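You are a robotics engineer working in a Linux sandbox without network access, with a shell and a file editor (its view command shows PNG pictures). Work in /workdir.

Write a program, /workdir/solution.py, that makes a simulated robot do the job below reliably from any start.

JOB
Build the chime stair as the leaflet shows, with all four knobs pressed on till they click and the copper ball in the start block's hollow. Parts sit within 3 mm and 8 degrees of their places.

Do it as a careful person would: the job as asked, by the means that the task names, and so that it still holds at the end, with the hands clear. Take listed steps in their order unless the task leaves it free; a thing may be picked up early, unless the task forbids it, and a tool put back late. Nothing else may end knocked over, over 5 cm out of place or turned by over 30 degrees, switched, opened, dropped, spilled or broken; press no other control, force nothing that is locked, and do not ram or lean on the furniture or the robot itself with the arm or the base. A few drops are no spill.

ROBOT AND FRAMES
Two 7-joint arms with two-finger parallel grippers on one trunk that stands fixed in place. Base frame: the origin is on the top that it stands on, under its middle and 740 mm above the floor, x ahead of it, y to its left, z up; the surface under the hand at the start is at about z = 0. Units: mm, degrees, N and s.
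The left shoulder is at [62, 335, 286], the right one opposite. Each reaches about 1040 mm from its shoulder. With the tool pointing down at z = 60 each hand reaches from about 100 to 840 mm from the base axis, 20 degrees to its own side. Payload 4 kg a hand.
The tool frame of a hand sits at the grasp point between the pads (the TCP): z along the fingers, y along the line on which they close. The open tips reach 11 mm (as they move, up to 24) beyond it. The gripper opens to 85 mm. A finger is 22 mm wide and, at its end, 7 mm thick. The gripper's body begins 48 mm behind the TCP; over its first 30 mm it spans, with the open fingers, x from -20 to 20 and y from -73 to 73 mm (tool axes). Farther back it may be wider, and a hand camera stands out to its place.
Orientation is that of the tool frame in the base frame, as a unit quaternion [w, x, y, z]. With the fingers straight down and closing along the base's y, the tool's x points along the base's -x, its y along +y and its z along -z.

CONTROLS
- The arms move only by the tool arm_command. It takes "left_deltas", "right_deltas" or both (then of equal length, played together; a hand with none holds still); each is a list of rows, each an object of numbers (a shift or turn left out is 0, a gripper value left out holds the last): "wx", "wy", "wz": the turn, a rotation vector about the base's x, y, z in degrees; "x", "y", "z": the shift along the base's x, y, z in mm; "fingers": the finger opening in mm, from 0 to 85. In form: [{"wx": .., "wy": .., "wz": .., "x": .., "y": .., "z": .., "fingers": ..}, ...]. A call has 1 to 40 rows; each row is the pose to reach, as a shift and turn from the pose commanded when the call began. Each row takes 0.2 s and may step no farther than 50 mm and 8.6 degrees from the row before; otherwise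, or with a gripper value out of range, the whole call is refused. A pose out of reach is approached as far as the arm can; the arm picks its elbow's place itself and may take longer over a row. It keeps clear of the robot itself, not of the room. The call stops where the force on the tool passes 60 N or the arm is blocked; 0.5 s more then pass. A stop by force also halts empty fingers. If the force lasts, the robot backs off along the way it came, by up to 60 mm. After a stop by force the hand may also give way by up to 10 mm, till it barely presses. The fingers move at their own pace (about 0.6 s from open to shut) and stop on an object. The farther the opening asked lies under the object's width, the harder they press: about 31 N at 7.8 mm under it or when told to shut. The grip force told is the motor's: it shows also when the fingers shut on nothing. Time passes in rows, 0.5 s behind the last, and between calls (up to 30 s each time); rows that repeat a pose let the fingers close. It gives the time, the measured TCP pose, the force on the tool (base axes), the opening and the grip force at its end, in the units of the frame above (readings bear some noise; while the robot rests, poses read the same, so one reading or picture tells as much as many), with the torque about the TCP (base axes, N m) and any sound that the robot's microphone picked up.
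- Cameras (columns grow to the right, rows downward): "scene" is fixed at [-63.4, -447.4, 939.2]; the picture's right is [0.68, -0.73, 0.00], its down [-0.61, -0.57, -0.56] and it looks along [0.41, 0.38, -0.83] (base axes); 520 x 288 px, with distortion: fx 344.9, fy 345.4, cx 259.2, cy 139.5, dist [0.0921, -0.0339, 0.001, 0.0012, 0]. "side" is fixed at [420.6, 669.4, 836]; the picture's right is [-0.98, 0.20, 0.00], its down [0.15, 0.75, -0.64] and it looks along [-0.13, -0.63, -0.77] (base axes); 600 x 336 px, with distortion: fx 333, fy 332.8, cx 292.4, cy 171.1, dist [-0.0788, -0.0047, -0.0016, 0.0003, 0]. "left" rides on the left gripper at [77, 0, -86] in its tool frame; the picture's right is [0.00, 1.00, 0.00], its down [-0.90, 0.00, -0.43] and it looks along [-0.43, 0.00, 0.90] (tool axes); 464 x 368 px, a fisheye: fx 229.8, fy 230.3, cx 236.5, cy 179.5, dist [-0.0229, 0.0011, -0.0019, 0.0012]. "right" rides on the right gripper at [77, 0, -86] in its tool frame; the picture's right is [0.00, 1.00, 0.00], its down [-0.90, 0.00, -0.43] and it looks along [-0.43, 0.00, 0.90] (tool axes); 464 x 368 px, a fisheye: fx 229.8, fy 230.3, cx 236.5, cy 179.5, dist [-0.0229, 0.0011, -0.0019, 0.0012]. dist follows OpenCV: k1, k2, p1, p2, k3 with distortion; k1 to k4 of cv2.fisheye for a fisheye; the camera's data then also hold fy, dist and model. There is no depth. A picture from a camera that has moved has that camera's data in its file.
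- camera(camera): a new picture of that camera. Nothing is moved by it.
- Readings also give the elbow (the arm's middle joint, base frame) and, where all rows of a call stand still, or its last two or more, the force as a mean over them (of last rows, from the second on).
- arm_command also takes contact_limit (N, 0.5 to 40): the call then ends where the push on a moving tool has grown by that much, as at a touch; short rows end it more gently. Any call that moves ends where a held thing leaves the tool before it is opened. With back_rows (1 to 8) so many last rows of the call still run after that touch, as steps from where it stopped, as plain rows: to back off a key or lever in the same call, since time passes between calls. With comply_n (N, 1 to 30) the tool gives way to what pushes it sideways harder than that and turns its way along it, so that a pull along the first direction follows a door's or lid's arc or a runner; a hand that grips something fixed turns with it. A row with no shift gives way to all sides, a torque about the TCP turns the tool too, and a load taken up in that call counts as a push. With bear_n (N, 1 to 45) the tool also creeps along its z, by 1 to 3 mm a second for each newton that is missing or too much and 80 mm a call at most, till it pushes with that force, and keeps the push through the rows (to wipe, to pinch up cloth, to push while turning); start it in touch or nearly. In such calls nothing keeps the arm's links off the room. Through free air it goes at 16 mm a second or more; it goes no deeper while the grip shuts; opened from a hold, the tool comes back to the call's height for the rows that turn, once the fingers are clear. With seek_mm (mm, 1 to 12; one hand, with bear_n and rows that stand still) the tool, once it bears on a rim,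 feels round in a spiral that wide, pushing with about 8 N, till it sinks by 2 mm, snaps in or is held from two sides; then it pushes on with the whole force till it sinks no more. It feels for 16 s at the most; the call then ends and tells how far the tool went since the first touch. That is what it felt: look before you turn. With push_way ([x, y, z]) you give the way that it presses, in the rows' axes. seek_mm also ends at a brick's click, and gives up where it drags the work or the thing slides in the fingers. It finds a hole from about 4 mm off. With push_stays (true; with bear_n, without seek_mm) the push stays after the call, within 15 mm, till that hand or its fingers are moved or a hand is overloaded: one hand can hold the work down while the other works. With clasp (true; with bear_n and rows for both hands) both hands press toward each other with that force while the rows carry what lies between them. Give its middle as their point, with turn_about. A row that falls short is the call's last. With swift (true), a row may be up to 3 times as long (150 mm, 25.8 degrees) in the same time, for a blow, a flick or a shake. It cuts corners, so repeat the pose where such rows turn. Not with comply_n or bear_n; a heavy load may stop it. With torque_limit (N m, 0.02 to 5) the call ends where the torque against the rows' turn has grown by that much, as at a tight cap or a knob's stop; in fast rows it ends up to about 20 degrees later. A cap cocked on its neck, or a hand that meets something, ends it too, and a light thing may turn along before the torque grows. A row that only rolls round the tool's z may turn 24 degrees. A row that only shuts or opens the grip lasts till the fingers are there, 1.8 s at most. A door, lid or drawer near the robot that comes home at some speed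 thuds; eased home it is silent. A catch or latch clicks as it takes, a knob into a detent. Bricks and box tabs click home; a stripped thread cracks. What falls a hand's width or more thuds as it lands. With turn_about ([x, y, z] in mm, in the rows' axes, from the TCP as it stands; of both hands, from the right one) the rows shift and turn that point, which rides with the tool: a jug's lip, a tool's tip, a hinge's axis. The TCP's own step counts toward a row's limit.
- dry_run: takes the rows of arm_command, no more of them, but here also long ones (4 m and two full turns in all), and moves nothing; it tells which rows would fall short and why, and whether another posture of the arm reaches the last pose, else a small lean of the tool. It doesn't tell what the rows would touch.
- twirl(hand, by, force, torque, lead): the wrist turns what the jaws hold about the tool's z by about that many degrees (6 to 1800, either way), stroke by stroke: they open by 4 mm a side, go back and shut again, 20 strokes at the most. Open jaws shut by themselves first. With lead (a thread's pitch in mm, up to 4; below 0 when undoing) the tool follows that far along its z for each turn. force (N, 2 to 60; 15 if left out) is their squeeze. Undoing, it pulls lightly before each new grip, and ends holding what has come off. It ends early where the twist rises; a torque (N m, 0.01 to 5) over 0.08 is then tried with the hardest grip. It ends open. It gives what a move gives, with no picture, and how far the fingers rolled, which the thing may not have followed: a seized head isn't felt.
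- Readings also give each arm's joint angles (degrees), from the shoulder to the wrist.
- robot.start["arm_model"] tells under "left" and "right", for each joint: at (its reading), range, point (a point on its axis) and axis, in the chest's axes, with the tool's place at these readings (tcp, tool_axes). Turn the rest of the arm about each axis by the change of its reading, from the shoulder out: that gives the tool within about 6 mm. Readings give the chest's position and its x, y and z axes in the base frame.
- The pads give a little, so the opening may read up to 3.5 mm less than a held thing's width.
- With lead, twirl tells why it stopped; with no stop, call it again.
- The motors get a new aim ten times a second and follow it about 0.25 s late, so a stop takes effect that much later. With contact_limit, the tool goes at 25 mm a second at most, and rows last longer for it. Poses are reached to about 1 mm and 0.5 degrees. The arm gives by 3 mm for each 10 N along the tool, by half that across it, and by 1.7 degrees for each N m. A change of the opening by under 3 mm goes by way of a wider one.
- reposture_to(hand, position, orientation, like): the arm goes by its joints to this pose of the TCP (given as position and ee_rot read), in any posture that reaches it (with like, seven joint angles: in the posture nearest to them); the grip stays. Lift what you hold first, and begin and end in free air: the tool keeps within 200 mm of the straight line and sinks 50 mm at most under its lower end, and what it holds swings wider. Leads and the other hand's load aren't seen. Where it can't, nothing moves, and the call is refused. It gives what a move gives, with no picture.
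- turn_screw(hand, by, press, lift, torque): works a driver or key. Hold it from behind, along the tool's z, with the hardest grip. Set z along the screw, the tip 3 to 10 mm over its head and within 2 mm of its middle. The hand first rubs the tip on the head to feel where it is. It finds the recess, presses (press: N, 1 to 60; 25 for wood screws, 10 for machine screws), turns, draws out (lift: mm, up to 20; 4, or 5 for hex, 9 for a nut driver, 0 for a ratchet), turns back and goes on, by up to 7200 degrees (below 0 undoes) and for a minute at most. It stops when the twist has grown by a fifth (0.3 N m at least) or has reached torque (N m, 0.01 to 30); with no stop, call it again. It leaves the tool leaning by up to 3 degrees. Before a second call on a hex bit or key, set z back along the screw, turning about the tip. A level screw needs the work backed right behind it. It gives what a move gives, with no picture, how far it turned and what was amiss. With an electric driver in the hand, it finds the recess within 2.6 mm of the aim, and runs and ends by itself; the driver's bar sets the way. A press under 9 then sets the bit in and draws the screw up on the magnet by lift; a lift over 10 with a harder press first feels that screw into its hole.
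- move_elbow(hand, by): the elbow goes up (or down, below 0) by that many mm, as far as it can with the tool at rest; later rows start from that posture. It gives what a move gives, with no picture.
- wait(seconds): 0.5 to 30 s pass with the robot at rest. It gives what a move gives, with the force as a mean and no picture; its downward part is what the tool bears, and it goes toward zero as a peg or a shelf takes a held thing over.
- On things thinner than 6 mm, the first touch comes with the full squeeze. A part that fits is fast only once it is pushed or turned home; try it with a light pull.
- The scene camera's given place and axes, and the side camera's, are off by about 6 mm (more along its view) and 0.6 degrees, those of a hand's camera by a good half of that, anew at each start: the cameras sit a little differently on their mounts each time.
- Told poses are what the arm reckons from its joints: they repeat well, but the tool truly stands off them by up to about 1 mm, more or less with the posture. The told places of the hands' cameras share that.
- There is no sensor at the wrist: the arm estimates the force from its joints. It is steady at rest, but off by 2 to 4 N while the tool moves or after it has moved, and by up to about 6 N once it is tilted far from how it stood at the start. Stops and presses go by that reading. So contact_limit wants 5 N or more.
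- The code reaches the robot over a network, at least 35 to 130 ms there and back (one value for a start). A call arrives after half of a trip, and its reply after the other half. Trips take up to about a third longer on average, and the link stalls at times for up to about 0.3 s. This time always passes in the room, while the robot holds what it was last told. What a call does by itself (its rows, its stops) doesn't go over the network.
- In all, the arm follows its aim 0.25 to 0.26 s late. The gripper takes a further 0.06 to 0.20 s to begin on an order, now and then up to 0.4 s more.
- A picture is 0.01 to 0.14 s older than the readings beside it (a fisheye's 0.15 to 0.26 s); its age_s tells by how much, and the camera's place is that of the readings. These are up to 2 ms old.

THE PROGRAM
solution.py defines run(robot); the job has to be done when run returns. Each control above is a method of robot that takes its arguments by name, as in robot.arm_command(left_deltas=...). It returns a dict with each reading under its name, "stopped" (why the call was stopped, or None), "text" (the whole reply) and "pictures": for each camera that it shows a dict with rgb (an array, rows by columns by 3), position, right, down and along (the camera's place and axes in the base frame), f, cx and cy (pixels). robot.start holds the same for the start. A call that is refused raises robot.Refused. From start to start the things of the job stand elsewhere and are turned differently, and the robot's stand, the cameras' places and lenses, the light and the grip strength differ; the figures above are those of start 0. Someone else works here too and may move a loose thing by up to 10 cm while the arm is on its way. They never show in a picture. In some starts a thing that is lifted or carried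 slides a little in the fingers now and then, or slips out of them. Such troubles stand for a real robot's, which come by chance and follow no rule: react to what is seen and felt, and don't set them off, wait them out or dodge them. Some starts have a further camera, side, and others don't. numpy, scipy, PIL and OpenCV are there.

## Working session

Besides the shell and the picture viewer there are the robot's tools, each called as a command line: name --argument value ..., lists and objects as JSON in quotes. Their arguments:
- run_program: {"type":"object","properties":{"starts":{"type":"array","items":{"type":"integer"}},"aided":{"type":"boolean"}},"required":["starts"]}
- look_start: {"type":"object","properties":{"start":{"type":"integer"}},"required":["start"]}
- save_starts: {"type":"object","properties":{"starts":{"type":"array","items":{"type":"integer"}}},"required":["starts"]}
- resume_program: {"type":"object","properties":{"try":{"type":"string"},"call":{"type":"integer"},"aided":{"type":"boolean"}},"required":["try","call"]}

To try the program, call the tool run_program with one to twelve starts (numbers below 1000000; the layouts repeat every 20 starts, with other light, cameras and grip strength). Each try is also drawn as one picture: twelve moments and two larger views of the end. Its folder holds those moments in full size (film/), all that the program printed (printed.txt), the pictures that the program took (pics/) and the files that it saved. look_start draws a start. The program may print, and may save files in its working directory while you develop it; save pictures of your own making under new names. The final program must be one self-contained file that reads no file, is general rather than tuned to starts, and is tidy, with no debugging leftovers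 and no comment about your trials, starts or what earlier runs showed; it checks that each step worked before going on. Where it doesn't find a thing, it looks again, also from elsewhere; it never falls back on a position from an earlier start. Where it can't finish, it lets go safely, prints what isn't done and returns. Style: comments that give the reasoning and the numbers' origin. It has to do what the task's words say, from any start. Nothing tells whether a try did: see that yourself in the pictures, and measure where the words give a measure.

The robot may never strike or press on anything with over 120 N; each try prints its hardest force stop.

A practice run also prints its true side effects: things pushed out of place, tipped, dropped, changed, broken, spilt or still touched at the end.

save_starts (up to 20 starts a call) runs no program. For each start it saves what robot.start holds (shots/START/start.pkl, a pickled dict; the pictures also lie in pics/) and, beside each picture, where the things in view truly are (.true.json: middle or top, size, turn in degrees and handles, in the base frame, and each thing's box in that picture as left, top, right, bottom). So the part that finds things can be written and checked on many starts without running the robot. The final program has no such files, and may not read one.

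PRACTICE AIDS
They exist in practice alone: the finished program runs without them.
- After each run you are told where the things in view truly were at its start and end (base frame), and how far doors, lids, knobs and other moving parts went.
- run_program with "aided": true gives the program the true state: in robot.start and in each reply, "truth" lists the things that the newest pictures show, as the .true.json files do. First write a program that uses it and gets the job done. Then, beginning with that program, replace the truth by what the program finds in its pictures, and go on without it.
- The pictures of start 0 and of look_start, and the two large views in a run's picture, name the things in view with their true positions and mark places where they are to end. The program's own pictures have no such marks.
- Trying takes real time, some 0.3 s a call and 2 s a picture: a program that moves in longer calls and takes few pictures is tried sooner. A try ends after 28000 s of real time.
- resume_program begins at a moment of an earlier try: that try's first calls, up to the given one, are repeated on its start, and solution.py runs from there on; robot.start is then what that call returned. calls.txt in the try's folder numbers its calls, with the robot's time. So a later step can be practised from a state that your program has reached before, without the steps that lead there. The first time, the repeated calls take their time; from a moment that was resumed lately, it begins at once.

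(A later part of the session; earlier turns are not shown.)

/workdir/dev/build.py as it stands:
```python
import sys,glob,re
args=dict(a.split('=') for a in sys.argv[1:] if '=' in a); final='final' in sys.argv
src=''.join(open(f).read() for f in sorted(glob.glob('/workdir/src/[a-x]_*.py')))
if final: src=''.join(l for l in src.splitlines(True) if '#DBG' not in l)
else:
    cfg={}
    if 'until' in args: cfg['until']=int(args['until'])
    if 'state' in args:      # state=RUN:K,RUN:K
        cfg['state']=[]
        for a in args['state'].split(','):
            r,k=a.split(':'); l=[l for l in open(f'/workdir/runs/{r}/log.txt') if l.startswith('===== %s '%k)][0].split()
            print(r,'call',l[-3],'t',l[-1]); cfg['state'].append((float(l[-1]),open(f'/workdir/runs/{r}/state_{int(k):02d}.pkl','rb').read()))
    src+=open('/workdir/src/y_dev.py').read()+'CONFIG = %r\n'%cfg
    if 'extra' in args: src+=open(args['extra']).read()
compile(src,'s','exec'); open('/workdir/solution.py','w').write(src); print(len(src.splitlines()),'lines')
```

```bash
cd /workdir; cat src/a_frames.py src/c_vision.py
```

```text
"""Build the chime stair with two arms and their hand cameras.

Every part is an edge model. It is found by sweeping that model over the pictures and
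measured by fitting it to their edges. Just above its seat, the held part and the work are
measured in one picture, so that the errors of arm and camera cancel; force does the rest.

Lengths are in mm, angles in degrees, forces in N. Poses are 4 x 4 matrices. The parts'
sizes were measured by fitting these same models to close pictures from many sides.
"""
import collections
import contextlib
import copy
import functools
import itertools
import math
import re

import cv2
import numpy as np
from numpy.linalg import inv, norm
from scipy.spatial.transform import Rotation


# ---------------------------------------------------------------- poses

X, Y, Z = np.eye(3)


def placed(position, rotation):
    T = np.eye(4)
    T[:3, :3], T[:3, 3] = rotation.as_matrix(), position
    return T


def pose(x=0.0, y=0.0, z=0.0, wx=0.0, wy=0.0, wz=0.0):
    """The pose with this shift and this rotation vector."""
    return placed((x, y, z), Rotation.from_rotvec([wx, wy, wz], degrees=True))


def numbers(T):
    """The inverse of pose()."""
    return np.r_[T[:3, 3], Rotation.from_matrix(T[:3, :3]).as_rotvec(degrees=True)]


def apply(T, points):
    return np.asarray(points, float) @ T[:3, :3].T + T[:3, 3]


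def raised(T, height):
    return pose(z=height) @ T


def bearing(vector):
    """The direction of a vector, seen from above."""
    return math.degrees(math.atan2(vector[1], vector[0]))


def heading(T):
    return bearing(T[:3, 0])


def levelled(T, z):
    return pose(T[0, 3], T[1, 3], z, wz=heading(T))


def apart(A, B):
    """The level distance between two poses."""
    return norm(A[:2, 3] - B[:2, 3])


def turned(A, B):
    """The angle between two poses."""
    return norm(numbers(inv(A) @ B)[3:])


def tilt(T):
    return math.degrees(math.acos(np.clip(T[2, 2], -1, 1)))


def stood(up):
    """The shortest turn that makes the direction `up` point upward."""
    axis = unit(np.cross(up, Z) + 1e-6 * Y)
    return pose(0, 0, 0, *axis * math.degrees(math.acos(np.clip(unit(up)[2], -1, 1))))


def turns_about(point, *vectors):
    """No turn, and the turns by these rotation vectors about a point."""
    return [pose(*point, *vector) @ pose(*-np.array(point)) for vector in [(0, 0, 0), *vectors]]


def by_first(entry):
    return entry[0]


def wrap(angle):
    return (angle + 180) % 360 - 180


def unit(v):
    return v / (norm(v, axis=-1, keepdims=True) + 1e-12)


def spoke(angle):
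    return np.array([math.cos(math.radians(angle)), math.sin(math.radians(angle)), 0.0])


# ---------------------------------------------------------------- vision

CAMERA = pose(77, 0, -86, wy=-25.5) @ pose(wz=90)       # a hand camera, in its tool's frame


class Guess:
    """A pose to be fitted, and how far it may be off along and about the axes of `pivot`,
    a frame that rides with it."""

    def __init__(self, T, spread, pivot=np.eye(4)):
        self.pivot = pivot
        self.frame = self.prior = T @ pivot
        self.spread = np.array(spread, float)

    @property
    def T(self):
        return self.frame @ inv(self.pivot)

    def strayed(self):
        return numbers(inv(self.prior) @ self.frame)


class View:
    """A picture of a hand's fisheye camera."""

    def __init__(self, picture, tcp, mount, gap):
        self.focal = np.array([picture['f'], picture['fy']])
        self.middle = np.array([picture['cx'], picture['cy']])
        self.distortion = np.array(picture['dist'], float)
        # The camera's axes are told more finely than the tool's; the place is the tool's.
        axes = np.array([picture['right'], picture['down'], picture['along']]).T
        self.tool = placed(tcp, Rotation.from_matrix(axes @ CAMERA[:3, :3].T))
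        self.mount = mount                  # how the camera truly sits, against its told place
        self.error = Guess(np.eye(4), [0.4] * 3 + [0.08] * 3)       # the arm's own error here
        rgb = np.asarray(picture['rgb'], np.float32)
        self.light = rgb * rgb / 255        # blurred edges are even-sided only in linear light
        self.log = np.log(rgb + 8)          # steps in this don't depend on lamp or colour cast
        self.free = self.free_area(gap)

    @property
    def T(self):
        return self.tool @ CAMERA @ self.error.T @ self.mount.T

    @property
    def eye(self):
        return self.T[:3, 3]

    def project(self, points):
        q = apply(inv(self.T), points)
        r = np.hypot(q[..., 0], q[..., 1]) + 1e-9
        angle = np.arctan2(r, q[..., 2])
        bent = angle * np.polyval(np.r_[self.distortion[::-1], 1], angle * angle)
        return q[..., :2] * (bent / r)[..., None] * self.focal + self.middle

    def free_area(self, gap):
        """The pixels inside the lens's circle that don't show the hand itself."""
        free = np.zeros(self.log.shape[:2], np.uint8)
        cv2.circle(free, tuple(int(v) for v in self.middle), int(1.05 * self.focal[0]), 1, -1)
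        free[:3] = free[-3:] = free[:, :3] = free[:, -3:] = 0
        corners = np.array(list(itertools.product((-1, 0, 1), repeat=3)))
        for T, half in hand_shape(round(gap)).solids[:9]:
            pixels = self.project(apply(self.tool @ T, corners * half))
            cv2.fillConvexPoly(free, cv2.convexHull(pixels.round().astype(np.int32)), 0)
        return cv2.erode(free, np.ones((7, 7), np.uint8))

    def sample(self, image, pixels, mode=cv2.INTER_LINEAR):
        if not pixels.size:
            return np.zeros(pixels.shape[:2] + image.shape[2:])
        return cv2.remap(image, pixels.astype(np.float32), None, mode)

    def shows(self, points):
        pixels = self.project(np.reshape(points, (-1, 1, 3)))
        return self.sample(self.free, pixels, cv2.INTER_NEAREST)[:, 0] > 0

    def colour_match(self, shape, T):
        """How well a shape's middle has the colour it should, from 0 to 1. Glare falsifies a
        colour, so the dimmer points are asked."""
        points = apply(T, shape.middle + 0.7 * (shape.skin - shape.middle))
        points = points[self.shows(points)]
        if len(points) < len(shape.skin) / 4:
            return 0.0
        rgb = np.sqrt(self.sample(self.light, self.project(points[:, None]))[:, 0] * 255)
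        value = rgb.max(1)
        if shape.black:         # a knob has under half of the picture's usual brightness
            usual = math.exp(np.median(self.log.max(2)[self.free > 0]))
            return np.interp((np.percentile(value, 15) + 8) / usual, (0.5, 0.7), (1, 0))
        dim = np.median(rgb[value <= np.median(value)], axis=0)
        miss = wrap(cv2.cvtColor(dim[None, None], cv2.COLOR_RGB2HSV)[0, 0, 0] - shape.hue)
        # Red, orange and yellow lie only 25 degrees apart.
        return math.exp(-(miss / (22 if shape.hue < 90 else 60)) ** 4)

    def shade(self, points, T, others):
        """How dark some points of a level face show, if the face is at T; None unless all of it
        is in view, and at 20 degrees or more. The even slope of the hand's shadow is taken out."""
        plane, points = points + Z, apply(T, points)
        if (unit(self.eye - points[0]) @ T[:3, 2] < 0.34 or not self.shows(points).all()
                or others.hide(points, self.eye, -0.5).any()):
            return None
        light = self.sample(self.log, self.project(points[:, None]))[:, 0].mean(1)
        return plane @ np.linalg.lstsq(plane, light, rcond=None)[0] - light

    def table_corner(self):
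        """The table is bluer than the walls, by 4 to 10 percent. Ahead and to the right, find
        where that ends. None if the picture doesn't show it."""
        xs, ys = np.arange(150.0, 900, 5), np.arange(-200.0, -900, -5)
        pixels = self.project(np.dstack([*np.meshgrid(xs, ys), np.zeros((len(ys), len(xs)))]))
        blue = self.sample(self.log @ np.float32([-1, 0.5, 0.5]), pixels)
        free = self.sample(self.free, pixels, cv2.INTER_NEAREST) > 0

        def foot(ticks, lines, masks):
            # The upper quartile of a line is the table's, even if a tray lies across most of it.
            profile = [np.percentile(line[mask], 75) if mask.sum() > 8 else math.nan
                       for line, mask in zip(lines, masks)]
            fall = np.nan_to_num(np.convolve(profile, [-1] * 6 + [1] * 6, 'valid') / 6)
            steps = np.flatnonzero(fall > 0.02)         # the last one is the wall's
            return ticks[steps[-1] + 2] if len(steps) else None

        y = foot(ys, blue[:, xs < 650], free[:, xs < 650])
        if y is None:
            return None
        rows = (ys > y + 20) & (ys < y + 250)
        x = foot(xs[xs > 600], blue[rows][:, xs > 600].T, free[rows][:, xs > 600].T)
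        return None if x is None else pose(x, y)

    def find_edges(self, shape, T, others, reach, grown=0.0):
        """Look across each visible edge of a shape that is `grown` by some pixels, within `reach`
        pixels, for the step in its tint. Gives the points, the edges' normals in the picture, the
        offsets in pixels, and weights from 0 (no step) to 1 (about a fifth of the brightness)."""
        edges = shape.facing(apply(inv(T), self.eye), T[2, :3])
        points = apply(T, edges[:, :3])
        face, out = edges[:, 3:6] @ T[:3, :3].T, edges[:, 6:9] @ T[:3, :3].T
        pixels = self.project(points)
        along = self.project(points + unit(np.cross(face, out))) - pixels
        seen = self.shows(points) & (norm(along, axis=1) > 0.2)
        seen[seen] = ~others.hide(points[seen], self.eye, np.array([1.2, 1.2, -1.0]))
        if not shape.convex:
            seen[seen] = ~Solids([(shape, T)]).hide(points[seen], self.eye, -0.5)
        if not seen.any():
            return np.zeros((0, 3)), np.zeros((0, 2)), np.zeros(0), np.zeros(0)
        edges, points, pixels, along = edges[seen], points[seen], pixels[seen], unit(along[seen])
        normal = along[:, ::-1] * [-1, 1]
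        normal *= np.sign(((self.project(points + out[seen]) - pixels) * normal).sum(1))[:, None]

        at = np.arange(-reach - 2, reach + 2.01, 0.5)
        across = pixels[:, None] + (at[:, None] + grown) * normal[:, None]
        # On the shiny ball, the highlight would outweigh the outline in linear light.
        shiny = isinstance(shape, Sphere)
        image = self.log if shiny else self.light
        colour = sum(self.sample(image, across + k * along[:, None]) for k in (-1.2, 0, 1.2))
        value = (colour * edges[:, None, 9:12]).sum(2)
        fall = value[:, :-4] + value[:, 1:-3] - value[:, 3:-1] - value[:, 4:]
        at = at[2:-2]
        peak = (fall[:, 1:-1] >= fall[:, :-2]) & (fall[:, 1:-1] > fall[:, 2:])
        liking = np.where(peak, fall[:, 1:-1] * np.exp(-(at[1:-1] / reach) ** 2), 0)
        rows, best = np.arange(len(points)), liking.argmax(1) + 1
        before, top, after = (fall[rows, best + k] for k in (-1, 0, 1))
        offset = at[best] + 0.25 * (before - after) / np.minimum(before - 2 * top + after, -1e-6)
        contrast = top / (3 if shiny else colour[rows, best + 2].mean(1) + 10)
        weight = np.clip(contrast / 0.25 - 0.15, 0, 1) * (liking.max(1) > 0)
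        return points, normal, np.where(weight > 0, offset, 0), weight

    def without(self, placed):
        """The picture with the edges and the print of these (shape, pose) pairs blanked out where
        they show, so that they can't be taken for something else."""
        view = copy.copy(self)
        view.free = self.free.copy()
        for k, (shape, T) in enumerate(placed):
            points, normal, offset, weight = self.find_edges(
                shape, T, Solids(placed[:k] + placed[k + 1:]), 2)
            for pixel in (self.project(points) + offset[:, None] * normal)[weight > 0.3]:
                cv2.circle(view.free, pixel.round().astype(int).tolist(), 3, 0, -1)
            if shape.printed is not None:
                cv2.fillPoly(view.free, [self.project(apply(T, shape.printed)).astype(np.int32)], 0)
        return view

    def sweep(self, shape, centre, radius, z, yaws=None, keep=4, reverse=-1.0):
        """Slide and turn a shape's level edges over the plane at height z, within a square
        round `centre`. Gives the poses that match best. A step the wrong way counts `reverse`."""
        edges = shape.turned_to(Z, Z)
        edges = edges[(edges[:, 5] > 0.05) & (edges[:, 8] < 0.3) | (edges[:, 8] < -0.95)]
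        edges = edges[::1 + len(edges) // 260]
        size = norm(edges[:, :2], axis=1).max()
        cell = float(np.clip(size / 20, 1.5, 4))
        cells, rim = 2 * int(radius / cell) + 1, int(size / cell) + 2
        ticks = (np.arange(cells + 2 * rim) - rim - cells // 2) * cell
        gx, gy = np.meshgrid(centre[0] + ticks, centre[1] + ticks)
        # An edge at the foot of a side shows on the camera's side, like a crease at its top.
        foot = edges[:, 8] < -0.95
        normals = np.where(foot[:, None], edges[:, 3:5], edges[:, 6:8])
        kinds = np.where(foot, CREASE, edges[:, 12])
        slopes, answers = {}, {}

        def answer(level, tint, kind, sector):
            """Real part: the step in this direction. Imaginary part: whether it is in view."""
            if (level, tint) not in slopes:
                pixels = self.project(np.dstack([gx, gy, np.full_like(gx, z + level)]))
                image = self.sample(self.log @ np.float32(tint), pixels)
                slopes[level, tint] = (np.gradient(cv2.GaussianBlur(image, (0, 0), 0.8)),
                                       self.sample(self.free, pixels, cv2.INTER_NEAREST) > 0)
            if (level, tint, kind, sector) not in answers:
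                (dy, dx), free = slopes[level, tint]
                nx, ny, _ = spoke(sector * 22.5)
                free = free & (kind * (nx * (self.eye[0] - gx) + ny * (self.eye[1] - gy)) >= 0)
                step = np.tanh(-(nx * dx + ny * dy) / 0.08)
                step = np.maximum(step, -reverse * step)
                answers[level, tint, kind, sector] = (free * (step + 1j)).astype(np.complex64)
            return answers[level, tint, kind, sector]

        if yaws is None:
            yaws = np.arange(0, max(shape.period, 1), min(10, 80 * cell / size))
        keys = [(4 * round(e[2] / 4), tuple(e[9:12]), kind) for e, kind in zip(edges, kinds)]
        best, best_yaw = np.full((cells, cells), -1.0), np.zeros((cells, cells))
        for yaw in yaws:
            places = (apply(pose(wz=yaw), edges[:, :3]) / cell).round().astype(int) + rim
            sectors = np.round((np.degrees(np.arctan2(*normals.T[::-1])) + yaw) / 22.5) % 16
            total = np.zeros((cells, cells), np.complex64)
            for (i, j, _), key, sector in zip(places, keys, sectors):
                total += answer(*key, sector)[j:j + cells, i:i + cells]
            score = total.real / (total.imag + 0.2 * len(edges))
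            best_yaw[score > best] = yaw
            best = np.maximum(best, score)
        found = []
        for _ in range(keep):
            j, i = np.unravel_index(best.argmax(), best.shape)
            if best[j, i] > 0.15:
                found.append(pose(gx[0, i + rim], gy[j + rim, 0], z, wz=best_yaw[j, i]))
            cv2.circle(best, (int(i), int(j)), int(min(size + 3, 20) / cell), -1, -1)
        return found


def fit(views, things, others=(), reaches=(5, 3, 2, 1.5), calibrate=False):
    """Move the guesses in `things`, a list of (shape, Guess), until their edges lie on those
    in the views: robust Gauss-Newton, with a search that narrows from round to round.
    `others` are (shape, pose) pairs that may stand in the way. With `calibrate`, the camera's
    mount and the arm's error in each view are fitted too.
    Gives for each thing the share of its visible edge points that were met; a thing of which
    little is in view gets a low share."""
    guesses = [guess for _, guess in things]
    if calibrate:
        guesses += [view.error for view in views] + list({view.mount for view in views})
    column = {guess: 6 * k for k, guess in enumerate(guesses)}
    # Blur and shadows make a thing look a little fatter or leaner than it is, which must not be
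    # taken for its distance. So each gets one more unknown: that growth, of 0.3 pixels or so.
    # The ball mirrors what is round it, and loses up to 1.5 pixels on the white block.
    growth = np.zeros(len(things))
    leeway = [1.0 if isinstance(shape, Sphere) else 0.3 for shape, _ in things]
    stiffness = np.concatenate([*(guess.spread for guess in guesses), leeway]) ** -2.0
    for reach in reaches:
        slopes, offsets, weights, owners = [], [], [], []
        for k, (shape, guess) in enumerate(things):
            rest = Solids([*others, *((s, g.T) for s, g in things if g is not guess)])
            for view in views:
                points, normal, offset, weight = view.find_edges(
                    shape, guess.T, rest, reach, growth[k])
                pixels = view.project(points)
                pull = np.stack([((view.project(points + 0.1 * axis) - pixels) * normal).sum(1)
                                 for axis in (X, Y, Z)], 1) / 0.1
                slope = np.zeros((len(points), len(stiffness)))
                slope[:, k - len(things)] = 1
                for link, T, sign in ((guess, guess.frame, 1), (view.error, view.T, -1),
                                      (view.mount, view.T, -1)):
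                    if link in column:
                        lever = np.radians(np.cross(points - T[:3, 3], pull))
                        slope[:, column[link]:column[link] + 6] = sign * np.hstack(
                            [pull @ T[:3, :3], lever @ T[:3, :3]])
                slopes.append(slope)
                offsets.append(offset)
                weights.append(weight)
                owners.append(np.full(len(points), k))
        J, offset, weight, owner = map(np.concatenate, (slopes, offsets, weights, owners))
        strayed = np.concatenate([*(guess.strayed() for guess in guesses), growth])
        step, miss = np.zeros(len(stiffness)), offset * 0
        for _ in range(8):
            # Neighbouring points share their errors, so each counts as good to 0.7 pixels only.
            trust = weight / (1 + (miss / max(0.4, reach / 5)) ** 2) / 0.7 ** 2
            step = np.linalg.solve(J.T @ (J * trust[:, None]) + np.diag(stiffness),
                                   J.T @ (trust * offset) - stiffness * strayed)
            miss = offset - J @ step
        for guess in guesses:
            guess.frame = guess.frame @ pose(*step[column[guess]:column[guess] + 6])
        growth += step[-len(things):]
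    met = np.minimum(2 * weight, 1) * (np.abs(miss) < 0.8)
    return [met[owner == k].sum() / ((owner == k).sum() + np.clip(len(shape.edges) / 20, 8, 15))
            for k, (shape, _) in enumerate(things)]
```

```bash
cd /workdir; grep "sight knob" runs/017_start90/log.txt | cut -c1-150 | awk 'NR%2==0'; echo; grep "sight knob" runs/017_start92/log.txt | cut -c1-150| awk 'NR%2==0'; rm -rf dev/src_v11; cp -r src dev/src_v11; python3 dev/build.py final; python3 dev/lint.py | tail -4; grep -n "DBG\|note(\|shown(\|traceback\|open(" solution.py | head; wc solution.py
```

```text
sight knob 0.8 [ 0.07  0.45 -0.12  0.    0.01  0.19] [489.5  156.31  -0.2    0.     0.01   0.36]
sight knob 0.8 [ 0.24  0.53 -0.18  0.   -0.   -0.08] [175.86  99.22   0.02   0.01   0.01  -0.55]
sight knob 0.8 [ 0.15 -0.25 -0.18  0.    0.   -0.01] [ 298.97 -332.26   -0.2     0.      0.01    0.08]
sight knob 0.75 [ 0.24 -0.32 -0.11 -0.    0.01  0.11] [ 330.73 -242.51    3.83    0.      0.02    0.06]

sight knob 0.78 [ 0.21  0.04 -0.13  0.    0.01  0.26] [ 481.64 -135.41   -0.3     0.      0.01    0.  ]
sight knob 0.8 [-0.18 -0.16 -0.28  0.   -0.   -0.32] [ 162.05 -287.29   -0.13    0.01    0.      0.09]
sight knob 0.0
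sight knob 0.8 [-0.11  0.03 -0.21  0.    0.    0.3 ] [ 607.61 -253.12   -0.16    0.     -0.      0.03]
sight knob 0.53 [-0.55  0.23  0.01 -0.    0.01  0.15] [ 246.08 -476.52    0.06    0.      0.01   -0.21]
2431 lines
unused globals ['run']
unused methods ['run']
unused attrs set()
long []
  2431  15929 121074 solution.py
```

run_program --starts '[100,101,102,103,104,105,106,107,108,109,110,111]'

```text
start 100: the program ran to its end; ended at 1249 s after 691 calls; force stops 0; side effects: none; picture: runs/019_start100/film.png
truly, at the start (base frame, mm): chime stair base middle [325.0, -7.0, 11.0], turned -85.0 degrees; stepped stringer middle [410.0, 298.0, 42.0], turned -91.0 degrees; stepped stringer middle [464.0, 297.0, 42.0], turned -91.0 degrees; start block middle [484.0, -80.0, 53.0], turned 5.0 degrees; end box middle [187.0, -172.0, 25.0], turned -176.0 degrees; red chime bar middle [288.0, 274.0, 16.0], turned -91.0 degrees; orange chime bar middle [290.0, 424.0, 16.0], turned -91.0 degrees; yellow chime bar middle [287.0, 174.0, 16.0], turned -91.0 degrees; green chime bar middle [289.0, 374.0, 16.0], turned -91.0 degrees; blue chime bar middle [287.0, 224.0, 16.0], turned -91.0 degrees; purple chime bar middle [289.0, 324.0, 16.0], turned -91.0 degrees; copper ball middle [389.0, -242.0, 10.0], turned 158.0 degrees; sloping fence middle [427.0, -310.0, 46.0], turned -90.0 degrees; sloping fence middle [481.0, -310.0, 46.0], turned -90.0 degrees; push-on knob middle [134.0, -411.0, 7.0], turned -176.0 degrees; push-on knob middle [465.0, 58.0, 7.0], turned -57.0 degrees
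truly, at the end (base frame, mm): chime stair base middle [325.0, -7.0, 11.0], turned -85.0 degrees; stepped stringer middle [360.0, -4.0, 54.0], turned -90.0 degrees; stepped stringer middle [290.0, -10.0, 54.0], turned -80.0 degrees; start block middle [316.0, 99.0, 69.0], turned -85.0 degrees; end box middle [334.0, -112.0, 41.0], turned -85.0 degrees; red chime bar middle [319.0, 60.0, 85.0], turned -85.0 degrees; orange chime bar middle [321.0, 33.0, 77.0], turned -85.0 degrees; yellow chime bar middle [324.0, 7.0, 69.0], turned -85.0 degrees; green chime bar middle [326.0, -21.0, 61.0], turned -86.0 degrees; blue chime bar middle [329.0, -48.0, 53.0], turned -85.0 degrees; purple chime bar middle [331.0, -74.0, 45.0], turned -86.0 degrees; copper ball middle [315.0, 111.0, 98.0], turned -127.0 degrees; sloping fence middle [341.0, -5.0, 80.0], turned -85.0 degrees; sloping fence middle [309.0, -7.0, 80.0], turned -85.0 degrees; push-on knob middle [349.0, -103.0, 65.0], turned 87.0 degrees; push-on knob middle [301.0, 90.0, 122.0], turned -51.0 degrees
The start block: it slipped out of the fingers.
The chime stair is built.

start 101: the program ran to its end; ended at 1197 s after 673 calls; force stops 0; side effects: none; picture: runs/019_start101/film.png
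truly, at the start (base frame, mm): chime stair base middle [326.0, -7.0, 11.0], turned -91.0 degrees; stepped stringer middle [411.0, 315.0, 42.0], turned -92.0 degrees; stepped stringer middle [465.0, 314.0, 42.0], turned -92.0 degrees; start block middle [332.0, -405.0, 57.0], turned 11.0 degrees; end box middle [163.0, -327.0, 25.0], turned 138.0 degrees; red chime bar middle [289.0, 293.0, 16.0], turned -92.0 degrees; orange chime bar middle [293.0, 443.0, 16.0], turned -92.0 degrees; yellow chime bar middle [286.0, 193.0, 16.0], turned -92.0 degrees; green chime bar middle [291.0, 393.0, 16.0], turned -92.0 degrees; blue chime bar middle [287.0, 243.0, 16.0], turned -92.0 degrees; purple chime bar middle [290.0, 343.0, 16.0], turned -92.0 degrees; copper ball middle [339.0, -190.0, 10.0], turned -85.0 degrees; sloping fence middle [427.0, -310.0, 46.0], turned -90.0 degrees; sloping fence middle [481.0, -310.0, 46.0], turned -90.0 degrees; push-on knob middle [523.0, -274.0, 7.0], turned 166.0 degrees; push-on knob middle [430.0, -10.0, 7.0], turned 165.0 degrees
truly, at the end (base frame, mm): chime stair base middle [326.0, -7.0, 11.0], turned -91.0 degrees; stepped stringer middle [362.0, -7.0, 54.0], turned -96.0 degrees; stepped stringer middle [291.0, -7.0, 54.0], turned -86.0 degrees; start block middle [328.0, 99.0, 69.0], turned -90.0 degrees; end box middle [325.0, -113.0, 41.0], turned -91.0 degrees; red chime bar middle [328.0, 61.0, 85.0], turned -90.0 degrees; orange chime bar middle [328.0, 33.0, 77.0], turned -90.0 degrees; yellow chime bar middle [327.0, 6.0, 69.0], turned -90.0 degrees; green chime bar middle [327.0, -20.0, 61.0], turned -90.0 degrees; blue chime bar middle [325.0, -48.0, 53.0], turned -90.0 degrees; purple chime bar middle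 [326.0, -75.0, 45.0], turned -90.0 degrees; copper ball middle [327.0, 111.0, 98.0], turned -75.0 degrees; sloping fence middle [343.0, -7.0, 80.0], turned -91.0 degrees; sloping fence middle [311.0, -6.0, 80.0], turned -91.0 degrees; push-on knob middle [309.0, -104.0, 65.0], turned -107.0 degrees; push-on knob middle [312.0, 91.0, 122.0], turned -155.0 degrees
The chime stair is built.

start 102: the program ran to its end; ended at 1246 s after 668 calls; force stops 0; side effects: none; picture: runs/019_start102/film.png
truly, at the start (base frame, mm): chime stair base middle [241.0, 13.0, 11.0], turned -179.0 degrees; stepped stringer middle [409.0, 282.0, 42.0], turned -88.0 degrees; stepped stringer middle [463.0, 284.0, 42.0], turned -88.0 degrees; start block middle [330.0, -304.0, 57.0], turned 87.0 degrees; end box middle [179.0, -347.0, 25.0], turned 71.0 degrees; red chime bar middle [288.0, 252.0, 16.0], turned -88.0 degrees; orange chime bar middle [282.0, 402.0, 16.0], turned -88.0 degrees; yellow chime bar middle [292.0, 152.0, 16.0], turned -88.0 degrees; green chime bar middle [284.0, 352.0, 16.0], turned -88.0 degrees; blue chime bar middle [290.0, 202.0, 16.0], turned -88.0 degrees; purple chime bar middle [286.0, 302.0, 16.0], turned -88.0 degrees; copper ball middle [353.0, -399.0, 10.0], turned 82.0 degrees; sloping fence middle [427.0, -310.0, 46.0], turned -90.0 degrees; sloping fence middle [481.0, -310.0, 46.0], turned -90.0 degrees; push-on knob middle [226.0, -257.0, 11.0], turned -13.0 degrees; push-on knob middle [302.0, -362.0, 11.0], turned -130.0 degrees
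truly, at the end (base frame, mm): chime stair base middle [241.0, 13.0, 11.0], turned -179.0 degrees; stepped stringer middle [240.0, 48.0, 54.0], turned -174.0 degrees; stepped stringer middle [241.0, -23.0, 54.0], turned 176.0 degrees; start block middle [347.0, 14.0, 69.0], turned -180.0 degrees; end box middle [135.0, 12.0, 41.0], turned -179.0 degrees; red chime bar middle [309.0, 12.0, 85.0], turned -179.0 degrees; orange chime bar middle [281.0, 12.0, 77.0], turned -179.0 degrees; yellow chime bar middle [254.0, 12.0, 69.0], turned -179.0 degrees; green chime bar middle [228.0, 11.0, 61.0], turned -180.0 degrees; blue chime bar middle [201.0, 12.0, 53.0], turned -179.0 degrees; purple chime bar middle [173.0, 11.0, 45.0], turned -179.0 degrees; copper ball middle [360.0, 14.0, 98.0], turned 100.0 degrees; sloping fence middle [241.0, 29.0, 80.0], turned -179.0 degrees; sloping fence middle [242.0, -3.0, 80.0], turned -179.0 degrees; push-on knob middle [339.0, 30.0, 122.0], turned 46.0 degrees; push-on knob middle [143.0, 28.0, 65.0], turned -29.0 degrees
The chime stair is built.

start 103: the program ran to its end; ended at 1160 s after 643 calls; force stops 0; side effects: none; picture: runs/019_start103/film.png
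truly, at the start (base frame, mm): chime stair base middle [238.0, 30.0, 11.0], turned 178.0 degrees; stepped stringer middle [401.0, 309.0, 42.0], turned -85.0 degrees; stepped stringer middle [455.0, 314.0, 42.0], turned -85.0 degrees; start block middle [460.0, -18.0, 53.0], turned -97.0 degrees; end box middle [274.0, -496.0, 25.0], turned -130.0 degrees; red chime bar middle [282.0, 274.0, 16.0], turned -85.0 degrees; orange chime bar middle [269.0, 424.0, 16.0], turned -85.0 degrees; yellow chime bar middle [290.0, 174.0, 16.0], turned -85.0 degrees; green chime bar middle [273.0, 374.0, 16.0], turned -85.0 degrees; blue chime bar middle [286.0, 224.0, 16.0], turned -85.0 degrees; purple chime bar middle [278.0, 324.0, 16.0], turned -85.0 degrees; copper ball middle [340.0, -378.0, 10.0], turned -80.0 degrees; sloping fence middle [427.0, -310.0, 46.0], turned -90.0 degrees; sloping fence middle [481.0, -310.0, 46.0], turned -90.0 degrees; push-on knob middle [421.0, 82.0, 7.0], turned -6.0 degrees; push-on knob middle [175.0, -360.0, 7.0], turned 82.0 degrees
truly, at the end (base frame, mm): chime stair base middle [238.0, 30.0, 11.0], turned 178.0 degrees; stepped stringer middle [240.0, 66.0, 54.0], turned -177.0 degrees; stepped stringer middle [237.0, -5.0, 54.0], turned 173.0 degrees; start block middle [344.0, 26.0, 69.0], turned 178.0 degrees; end box middle [133.0, 35.0, 41.0], turned 178.0 degrees; red chime bar middle [306.0, 27.0, 85.0], turned 177.0 degrees; orange chime bar middle [279.0, 29.0, 77.0], turned 178.0 degrees; yellow chime bar middle [252.0, 29.0, 69.0], turned 177.0 degrees; green chime bar middle [224.0, 30.0, 61.0], turned 177.0 degrees; blue chime bar middle [198.0, 32.0, 53.0], turned 178.0 degrees; purple chime bar middle [171.0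, 33.0, 45.0], turned 178.0 degrees; copper ball middle [357.0, 25.0, 98.0], turned -81.0 degrees; sloping fence middle [240.0, 46.0, 80.0], turned 178.0 degrees; sloping fence middle [238.0, 14.0, 80.0], turned 178.0 degrees; push-on knob middle [336.0, 10.0, 122.0], turned -45.0 degrees; push-on knob middle [140.0, 18.0, 65.0], turned 50.0 degrees
The chime stair is built.

start 104: the program ran to its end; ended at 1293 s after 701 calls; force stops 0; side effects: none; picture: runs/019_start104/film.png
truly, at the start (base frame, mm): chime stair base middle [320.0, -105.0, 11.0], turned -90.0 degrees; stepped stringer middle [403.0, 237.0, 42.0], turned -83.0 degrees; stepped stringer middle [456.0, 244.0, 42.0], turned -83.0 degrees; start block middle [251.0, -461.0, 57.0], turned 59.0 degrees; end box middle [193.0, -209.0, 25.0], turned 3.0 degrees; red chime bar middle [285.0, 198.0, 16.0], turned -83.0 degrees; orange chime bar middle [267.0, 347.0, 16.0], turned -83.0 degrees; yellow chime bar middle [297.0, 99.0, 16.0], turned -83.0 degrees; green chime bar middle [273.0, 297.0, 16.0], turned -83.0 degrees; blue chime bar middle [291.0, 148.0, 16.0], turned -83.0 degrees; purple chime bar middle [279.0, 247.0, 16.0], turned -83.0 degrees; copper ball middle [307.0, -246.0, 6.0], turned 14.0 degrees; sloping fence middle [427.0, -410.0, 46.0], turned -90.0 degrees; sloping fence middle [481.0, -410.0, 46.0], turned -90.0 degrees; push-on knob middle [322.0, -433.0, 11.0], turned 40.0 degrees; push-on knob middle [629.0, -420.0, 7.0], turned 97.0 degrees
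truly, at the end (base frame, mm): chime stair base middle [320.0, -105.0, 11.0], turned -90.0 degrees; stepped stringer middle [285.0, -105.0, 54.0], turned -85.0 degrees; stepped stringer middle [355.0, -105.0, 54.0], turned -95.0 degrees; start block middle [320.0, 1.0, 69.0], turned -90.0 degrees; end box middle [320.0, -211.0, 41.0], turned -90.0 degrees; red chime bar middle [320.0, -38.0, 85.0], turned -90.0 degrees; orange chime bar middle [320.0, -64.0, 77.0], turned -91.0 degrees; yellow chime bar middle [321.0, -91.0, 69.0], turned -91.0 degrees; green chime bar middle [320.0, -119.0, 61.0], turned -91.0 degrees; blue chime bar middle [321.0, -145.0, 53.0], turned -90.0 degrees; purple chime bar middle [321.0, -173.0, 45.0], turned -90.0 degrees; copper ball middle [320.0, 13.0, 98.0], turned -130.0 degrees; sloping fence middle [304.0, -104.0, 80.0], turned -90.0 degrees; sloping fence middle [336.0, -104.0, 80.0], turned -90.0 degrees; push-on knob middle [336.0, -7.0, 122.0], turned 100.0 degrees; push-on knob middle [304.0, -203.0, 65.0], turned -122.0 degrees
The start block: the fingers have no room.
The chime stair is built.

start 105: the program ran to its end; ended at 1216 s after 679 calls; force stops 0; side effects: none; picture: runs/019_start105/film.png
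truly, at the start (base frame, mm): chime stair base middle [270.0, -55.0, 11.0], turned -90.0 degrees; stepped stringer middle [358.0, 266.0, 42.0], turned -89.0 degrees; stepped stringer middle [412.0, 267.0, 42.0], turned -89.0 degrees; start block middle [611.0, -319.0, 53.0], turned 160.0 degrees; end box middle [411.0, -13.0, 25.0], turned 147.0 degrees; red chime bar middle [236.0, 239.0, 16.0], turned -89.0 degrees; orange chime bar middle [234.0, 389.0, 16.0], turned -89.0 degrees; yellow chime bar middle [238.0, 139.0, 16.0], turned -89.0 degrees; green chime bar middle [235.0, 339.0, 16.0], turned -89.0 degrees; blue chime bar middle [237.0, 189.0, 16.0], turned -89.0 degrees; purple chime bar middle [235.0, 289.0, 16.0], turned -89.0 degrees; copper ball middle [136.0, -165.0, 6.0], turned 179.0 degrees; sloping fence middle [377.0, -360.0, 46.0], turned -90.0 degrees; sloping fence middle [431.0, -360.0, 46.0], turned -90.0 degrees; push-on knob middle [321.0, -542.0, 7.0], turned 172.0 degrees; push-on knob middle [160.0, -58.0, 7.0], turned 29.0 degrees
truly, at the end (base frame, mm): chime stair base middle [270.0, -55.0, 11.0], turned -90.0 degrees; stepped stringer middle [235.0, -55.0, 54.0], turned -85.0 degrees; stepped stringer middle [305.0, -55.0, 54.0], turned -95.0 degrees; start block middle [270.0, 51.0, 69.0], turned -90.0 degrees; end box middle [270.0, -161.0, 41.0], turned -90.0 degrees; red chime bar middle [270.0, 12.0, 85.0], turned -90.0 degrees; orange chime bar middle [270.0, -14.0, 77.0], turned -91.0 degrees; yellow chime bar middle [270.0, -42.0, 69.0], turned -90.0 degrees; green chime bar middle [271.0, -68.0, 61.0], turned -90.0 degrees; blue chime bar middle [270.0, -95.0, 53.0], turned -91.0 degrees; purple chime bar middle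 [270.0, -123.0, 45.0], turned -90.0 degrees; copper ball middle [269.0, 63.0, 98.0], turned 128.0 degrees; sloping fence middle [254.0, -54.0, 80.0], turned -90.0 degrees; sloping fence middle [286.0, -54.0, 80.0], turned -90.0 degrees; push-on knob middle [254.0, 43.0, 122.0], turned -88.0 degrees; push-on knob middle [286.0, 43.0, 122.0], turned 28.0 degrees
The chime stair is built.

start 106: the program ran to its end; ended at 1218 s after 660 calls; force stops 0; side effects: none; picture: runs/019_start106/film.png
truly, at the start (base frame, mm): chime stair base middle [349.0, -55.0, 11.0], turned -86.0 degrees; stepped stringer middle [363.0, 282.0, 42.0], turned -88.0 degrees; stepped stringer middle [417.0, 283.0, 42.0], turned -88.0 degrees; start block middle [142.0, 42.0, 53.0], turned -109.0 degrees; end box middle [536.0, -329.0, 25.0], turned -62.0 degrees; red chime bar middle [241.0, 254.0, 16.0], turned -88.0 degrees; orange chime bar middle [237.0, 404.0, 16.0], turned -88.0 degrees; yellow chime bar middle [244.0, 154.0, 16.0], turned -88.0 degrees; green chime bar middle [239.0, 354.0, 16.0], turned -88.0 degrees; blue chime bar middle [243.0, 204.0, 16.0], turned -88.0 degrees; purple chime bar middle [240.0, 304.0, 16.0], turned -88.0 degrees; copper ball middle [195.0, -349.0, 10.0], turned -84.0 degrees; sloping fence middle [377.0, -360.0, 46.0], turned -90.0 degrees; sloping fence middle [431.0, -360.0, 46.0], turned -90.0 degrees; push-on knob middle [226.0, -494.0, 11.0], turned -22.0 degrees; push-on knob middle [342.0, -295.0, 11.0], turned 16.0 degrees
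truly, at the end (base frame, mm): chime stair base middle [349.0, -55.0, 11.0], turned -86.0 degrees; stepped stringer middle [314.0, -57.0, 54.0], turned -82.0 degrees; stepped stringer middle [384.0, -53.0, 54.0], turned -91.0 degrees; start block middle [342.0, 51.0, 69.0], turned -86.0 degrees; end box middle [356.0, -160.0, 41.0], turned -86.0 degrees; red chime bar middle [345.0, 13.0, 85.0], turned -86.0 degrees; orange chime bar middle [346.0, -15.0, 77.0], turned -86.0 degrees; yellow chime bar middle [349.0, -41.0, 69.0], turned -86.0 degrees; green chime bar middle [351.0, -69.0, 61.0], turned -85.0 degrees; blue chime bar middle [352.0, -95.0, 53.0], turned -86.0 degrees; purple chime bar middle [354.0, -122.0, 45.0], turned -85.0 degrees; copper ball middle [341.0, 62.0, 98.0], turned -163.0 degrees; sloping fence middle [333.0, -55.0, 80.0], turned -86.0 degrees; sloping fence middle [365.0, -53.0, 80.0], turned -87.0 degrees; push-on knob middle [371.0, -151.0, 65.0], turned -151.0 degrees; push-on knob middle [327.0, 42.0, 122.0], turned 73.0 degrees
The chime stair is built.

start 107: the program ran to its end; ended at 1087 s after 636 calls; force stops 0; side effects: none; picture: runs/019_start107/film.png
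truly, at the start (base frame, mm): chime stair base middle [345.0, -26.0, 11.0], turned 177.0 degrees; stepped stringer middle [427.0, 250.0, 42.0], turned -90.0 degrees; stepped stringer middle [481.0, 250.0, 42.0], turned -90.0 degrees; start block middle [393.0, -163.0, 53.0], turned 162.0 degrees; end box middle [163.0, -324.0, 25.0], turned -67.0 degrees; red chime bar middle [305.0, 225.0, 16.0], turned -90.0 degrees; orange chime bar middle [305.0, 375.0, 16.0], turned -90.0 degrees; yellow chime bar middle [305.0, 125.0, 16.0], turned -90.0 degrees; green chime bar middle [305.0, 325.0, 16.0], turned -90.0 degrees; blue chime bar middle [305.0, 175.0, 16.0], turned -90.0 degrees; purple chime bar middle [305.0, 275.0, 16.0], turned -90.0 degrees; copper ball middle [150.0, -513.0, 6.0], turned -153.0 degrees; sloping fence middle [427.0, -360.0, 46.0], turned -90.0 degrees; sloping fence middle [481.0, -360.0, 46.0], turned -90.0 degrees; push-on knob middle [453.0, -166.0, 7.0], turned 84.0 degrees; push-on knob middle [326.0, -409.0, 11.0], turned 93.0 degrees
truly, at the end (base frame, mm): chime stair base middle [345.0, -26.0, 11.0], turned 177.0 degrees; stepped stringer middle [343.0, -61.0, 54.0], turned 172.0 degrees; stepped stringer middle [346.0, 9.0, 54.0], turned -178.0 degrees; start block middle [451.0, -31.0, 69.0], turned 177.0 degrees; end box middle [239.0, -21.0, 41.0], turned 177.0 degrees; red chime bar middle [412.0, -30.0, 85.0], turned 177.0 degrees; orange chime bar middle [385.0, -28.0, 77.0], turned 177.0 degrees; yellow chime bar middle [358.0, -27.0, 69.0], turned 177.0 degrees; green chime bar middle [332.0, -26.0, 61.0], turned 177.0 degrees; blue chime bar middle [305.0, -25.0, 53.0], turned 177.0 degrees; purple chime bar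 middle [277.0, -23.0, 45.0], turned 177.0 degrees; copper ball middle [463.0, -32.0, 98.0], turned 84.0 degrees; sloping fence middle [346.0, -10.0, 80.0], turned 177.0 degrees; sloping fence middle [345.0, -42.0, 80.0], turned 177.0 degrees; push-on knob middle [444.0, -15.0, 122.0], turned 124.0 degrees; push-on knob middle [248.0, -5.0, 65.0], turned 112.0 degrees
The chime stair is built.

start 108: the program ran to its end; ended at 1425 s after 767 calls; force stops 0; side effects: none; picture: runs/019_start108/film.png
truly, at the start (base frame, mm): chime stair base middle [219.0, 93.0, 11.0], turned -4.0 degrees; stepped stringer middle [359.0, 372.0, 42.0], turned -86.0 degrees; stepped stringer middle [413.0, 377.0, 42.0], turned -86.0 degrees; start block middle [303.0, -255.0, 57.0], turned 129.0 degrees; end box middle [190.0, -261.0, 29.0], turned -80.0 degrees; red chime bar middle [240.0, 338.0, 16.0], turned -86.0 degrees; orange chime bar middle [228.0, 488.0, 16.0], turned -86.0 degrees; yellow chime bar middle [247.0, 238.0, 16.0], turned -86.0 degrees; green chime bar middle [232.0, 438.0, 16.0], turned -86.0 degrees; blue chime bar middle [243.0, 288.0, 16.0], turned -86.0 degrees; purple chime bar middle [236.0, 388.0, 16.0], turned -86.0 degrees; copper ball middle [112.0, -187.0, 6.0], turned 40.0 degrees; sloping fence middle [365.0, -288.0, 46.0], turned -89.0 degrees; sloping fence middle [419.0, -287.0, 46.0], turned -89.0 degrees; push-on knob middle [395.0, -65.0, 7.0], turned 144.0 degrees; push-on knob middle [208.0, -360.0, 11.0], turned -57.0 degrees
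truly, at the end (base frame, mm): chime stair base middle [219.0, 93.0, 11.0], turned -4.0 degrees; stepped stringer middle [216.0, 58.0, 54.0], turned 1.0 degrees; stepped stringer middle [221.0, 128.0, 54.0], turned -9.0 degrees; start block middle [113.0, 100.0, 69.0], turned -4.0 degrees; end box middle [325.0, 87.0, 41.0], turned -4.0 degrees; red chime bar middle [151.0, 98.0, 85.0], turned -3.0 degrees; orange chime bar middle [178.0, 96.0, 77.0], turned -3.0 degrees; yellow chime bar middle [205.0, 95.0, 69.0], turned -3.0 degrees; green chime bar middle [232.0, 92.0, 61.0], turned -3.0 degrees; blue chime bar middle [259.0, 91.0, 53.0], turned -3.0 degrees; purple chime bar middle [286.0, 89.0, 45.0], turned -3.0 degrees; copper ball middle [101.0, 101.0, 98.0], turned 167.0 degrees; sloping fence middle [217.0, 77.0, 80.0], turned -4.0 degrees; sloping fence middle [219.0, 109.0, 80.0], turned -4.0 degrees; push-on knob middle [122.0, 116.0, 122.0], turned -34.0 degrees; push-on knob middle [316.0, 71.0, 65.0], turned -103.0 degrees
The chime stair is built.

start 109: the program ran to its end; ended at 1169 s after 673 calls; force stops 0; side effects: none; picture: runs/019_start109/film.png
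truly, at the start (base frame, mm): chime stair base middle [228.0, 101.0, 11.0], turned 150.0 degrees; stepped stringer middle [421.0, 403.0, 42.0], turned -90.0 degrees; stepped stringer middle [475.0, 403.0, 42.0], turned -90.0 degrees; start block middle [283.0, -233.0, 57.0], turned 107.0 degrees; end box middle [468.0, -17.0, 25.0], turned -112.0 degrees; red chime bar middle [299.0, 378.0, 16.0], turned -90.0 degrees; orange chime bar middle [298.0, 528.0, 16.0], turned -90.0 degrees; yellow chime bar middle [299.0, 278.0, 16.0], turned -90.0 degrees; green chime bar middle [298.0, 478.0, 16.0], turned -90.0 degrees; blue chime bar middle [299.0, 328.0, 16.0], turned -90.0 degrees; purple chime bar middle [299.0, 428.0, 16.0], turned -90.0 degrees; copper ball middle [183.0, -77.0, 6.0], turned -5.0 degrees; sloping fence middle [427.0, -210.0, 46.0], turned -90.0 degrees; sloping fence middle [481.0, -210.0, 46.0], turned -90.0 degrees; push-on knob middle [385.0, -198.0, 11.0], turned -60.0 degrees; push-on knob middle [480.0, 149.0, 7.0], turned -48.0 degrees
truly, at the end (base frame, mm): chime stair base middle [228.0, 101.0, 11.0], turned 150.0 degrees; stepped stringer middle [246.0, 132.0, 54.0], turned 155.0 degrees; stepped stringer middle [211.0, 71.0, 54.0], turned 145.0 degrees; start block middle [320.0, 48.0, 69.0], turned 150.0 degrees; end box middle [137.0, 155.0, 41.0], turned 150.0 degrees; red chime bar middle [287.0, 67.0, 85.0], turned 150.0 degrees; orange chime bar middle [263.0, 80.0, 77.0], turned 150.0 degrees; yellow chime bar middle [241.0, 95.0, 69.0], turned 150.0 degrees; green chime bar middle [216.0, 108.0, 61.0], turned 150.0 degrees; blue chime bar middle [193.0, 122.0, 53.0], turned 150.0 degrees; purple chime bar middle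 [170.0, 135.0, 45.0], turned 150.0 degrees; copper ball middle [329.0, 41.0, 98.0], turned 45.0 degrees; sloping fence middle [236.0, 115.0, 80.0], turned 150.0 degrees; sloping fence middle [220.0, 88.0, 80.0], turned 150.0 degrees; push-on knob middle [151.0, 165.0, 65.0], turned -98.0 degrees; push-on knob middle [135.0, 137.0, 65.0], turned -28.0 degrees
The green bar: the fingers have no room.
The chime stair is built.

start 110: the program ran to its end; ended at 1239 s after 681 calls; force stops 0; side effects: none; picture: runs/019_start110/film.png
truly, at the start (base frame, mm): chime stair base middle [330.0, 197.0, 11.0], turned -94.0 degrees; stepped stringer middle [400.0, 537.0, 42.0], turned -82.0 degrees; stepped stringer middle [454.0, 544.0, 42.0], turned -82.0 degrees; start block middle [179.0, 31.0, 53.0], turned 175.0 degrees; end box middle [135.0, -241.0, 25.0], turned 49.0 degrees; red chime bar middle [283.0, 496.0, 16.0], turned -82.0 degrees; orange chime bar middle [263.0, 645.0, 16.0], turned -82.0 degrees; yellow chime bar middle [296.0, 397.0, 16.0], turned -82.0 degrees; green chime bar middle [270.0, 595.0, 16.0], turned -82.0 degrees; blue chime bar middle [289.0, 447.0, 16.0], turned -82.0 degrees; purple chime bar middle [276.0, 546.0, 16.0], turned -82.0 degrees; copper ball middle [212.0, 101.0, 6.0], turned 130.0 degrees; sloping fence middle [427.0, -110.0, 46.0], turned -90.0 degrees; sloping fence middle [481.0, -110.0, 46.0], turned -90.0 degrees; push-on knob middle [332.0, -243.0, 11.0], turned 2.0 degrees; push-on knob middle [490.0, 156.0, 7.0], turned 23.0 degrees
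truly, at the end (base frame, mm): chime stair base middle [330.0, 197.0, 11.0], turned -94.0 degrees; stepped stringer middle [295.0, 200.0, 54.0], turned -89.0 degrees; stepped stringer middle [366.0, 195.0, 54.0], turned -99.0 degrees; start block middle [337.0, 303.0, 69.0], turned -94.0 degrees; end box middle [324.0, 92.0, 41.0], turned -94.0 degrees; red chime bar middle [336.0, 265.0, 85.0], turned -93.0 degrees; orange chime bar middle [334.0, 238.0, 77.0], turned -93.0 degrees; yellow chime bar middle [331.0, 211.0, 69.0], turned -93.0 degrees; green chime bar middle [329.0, 184.0, 61.0], turned -93.0 degrees; blue chime bar middle [328.0, 157.0, 53.0], turned -93.0 degrees; purple chime bar middle [327.0, 130.0, 45.0], turned -93.0 degrees; copper ball middle [339.0, 315.0, 98.0], turned 88.0 degrees; sloping fence middle [315.0, 199.0, 80.0], turned -94.0 degrees; sloping fence middle [347.0, 197.0, 80.0], turned -94.0 degrees; push-on knob middle [340.0, 99.0, 65.0], turned 43.0 degrees; push-on knob middle [353.0, 294.0, 122.0], turned 60.0 degrees
The red bar: the fingers have no room.
The chime stair is built.

start 111: the program ran to its end; ended at 1986 s after 987 calls; force stops 0; side effects: none; picture: runs/019_start111/film.png
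truly, at the start (base frame, mm): chime stair base middle [330.0, 191.0, 11.0], turned 180.0 degrees; stepped stringer middle [415.0, 516.0, 42.0], turned -93.0 degrees; stepped stringer middle [469.0, 514.0, 42.0], turned -93.0 degrees; start block middle [296.0, -133.0, 57.0], turned -13.0 degrees; end box middle [147.0, -224.0, 25.0], turned 52.0 degrees; red chime bar middle [292.0, 497.0, 16.0], turned -93.0 degrees; orange chime bar middle [299.0, 647.0, 16.0], turned -93.0 degrees; yellow chime bar middle [288.0, 397.0, 16.0], turned -93.0 degrees; green chime bar middle [297.0, 597.0, 16.0], turned -93.0 degrees; blue chime bar middle [290.0, 447.0, 16.0], turned -93.0 degrees; purple chime bar middle [295.0, 547.0, 16.0], turned -93.0 degrees; copper ball middle [335.0, 9.0, 10.0], turned -169.0 degrees; sloping fence middle [427.0, -110.0, 46.0], turned -90.0 degrees; sloping fence middle [481.0, -110.0, 46.0], turned -90.0 degrees; push-on knob middle [390.0, -25.0, 11.0], turned -105.0 degrees; push-on knob middle [178.0, -94.0, 7.0], turned -179.0 degrees
truly, at the end (base frame, mm): chime stair base middle [330.0, 191.0, 11.0], turned 180.0 degrees; stepped stringer middle [331.0, 226.0, 54.0], turned -176.0 degrees; stepped stringer middle [330.0, 156.0, 54.0], turned 175.0 degrees; start block middle [436.0, 191.0, 69.0], turned 180.0 degrees; end box middle [224.0, 192.0, 41.0], turned 180.0 degrees; red chime bar middle [398.0, 190.0, 85.0], turned -180.0 degrees; orange chime bar middle [372.0, 190.0, 77.0], turned 179.0 degrees; yellow chime bar middle [344.0, 191.0, 69.0], turned 180.0 degrees; green chime bar middle [317.0, 191.0, 61.0], turned 179.0 degrees; blue chime bar middle [290.0, 191.0, 53.0], turned 179.0 degrees; purple chime bar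 middle [262.0, 192.0, 45.0], turned 180.0 degrees; copper ball middle [449.0, 190.0, 98.0], turned 109.0 degrees; sloping fence middle [331.0, 207.0, 80.0], turned 180.0 degrees; sloping fence middle [331.0, 175.0, 80.0], turned 180.0 degrees; push-on knob middle [428.0, 175.0, 122.0], turned -86.0 degrees; push-on knob middle [232.0, 176.0, 65.0], turned 170.0 degrees
The end box: it slipped out of the fingers.
The knob: it is not where it was.
The knob: it slipped out of the fingers.
The knob: it slipped out of the fingers.
The chime stair is built.
```

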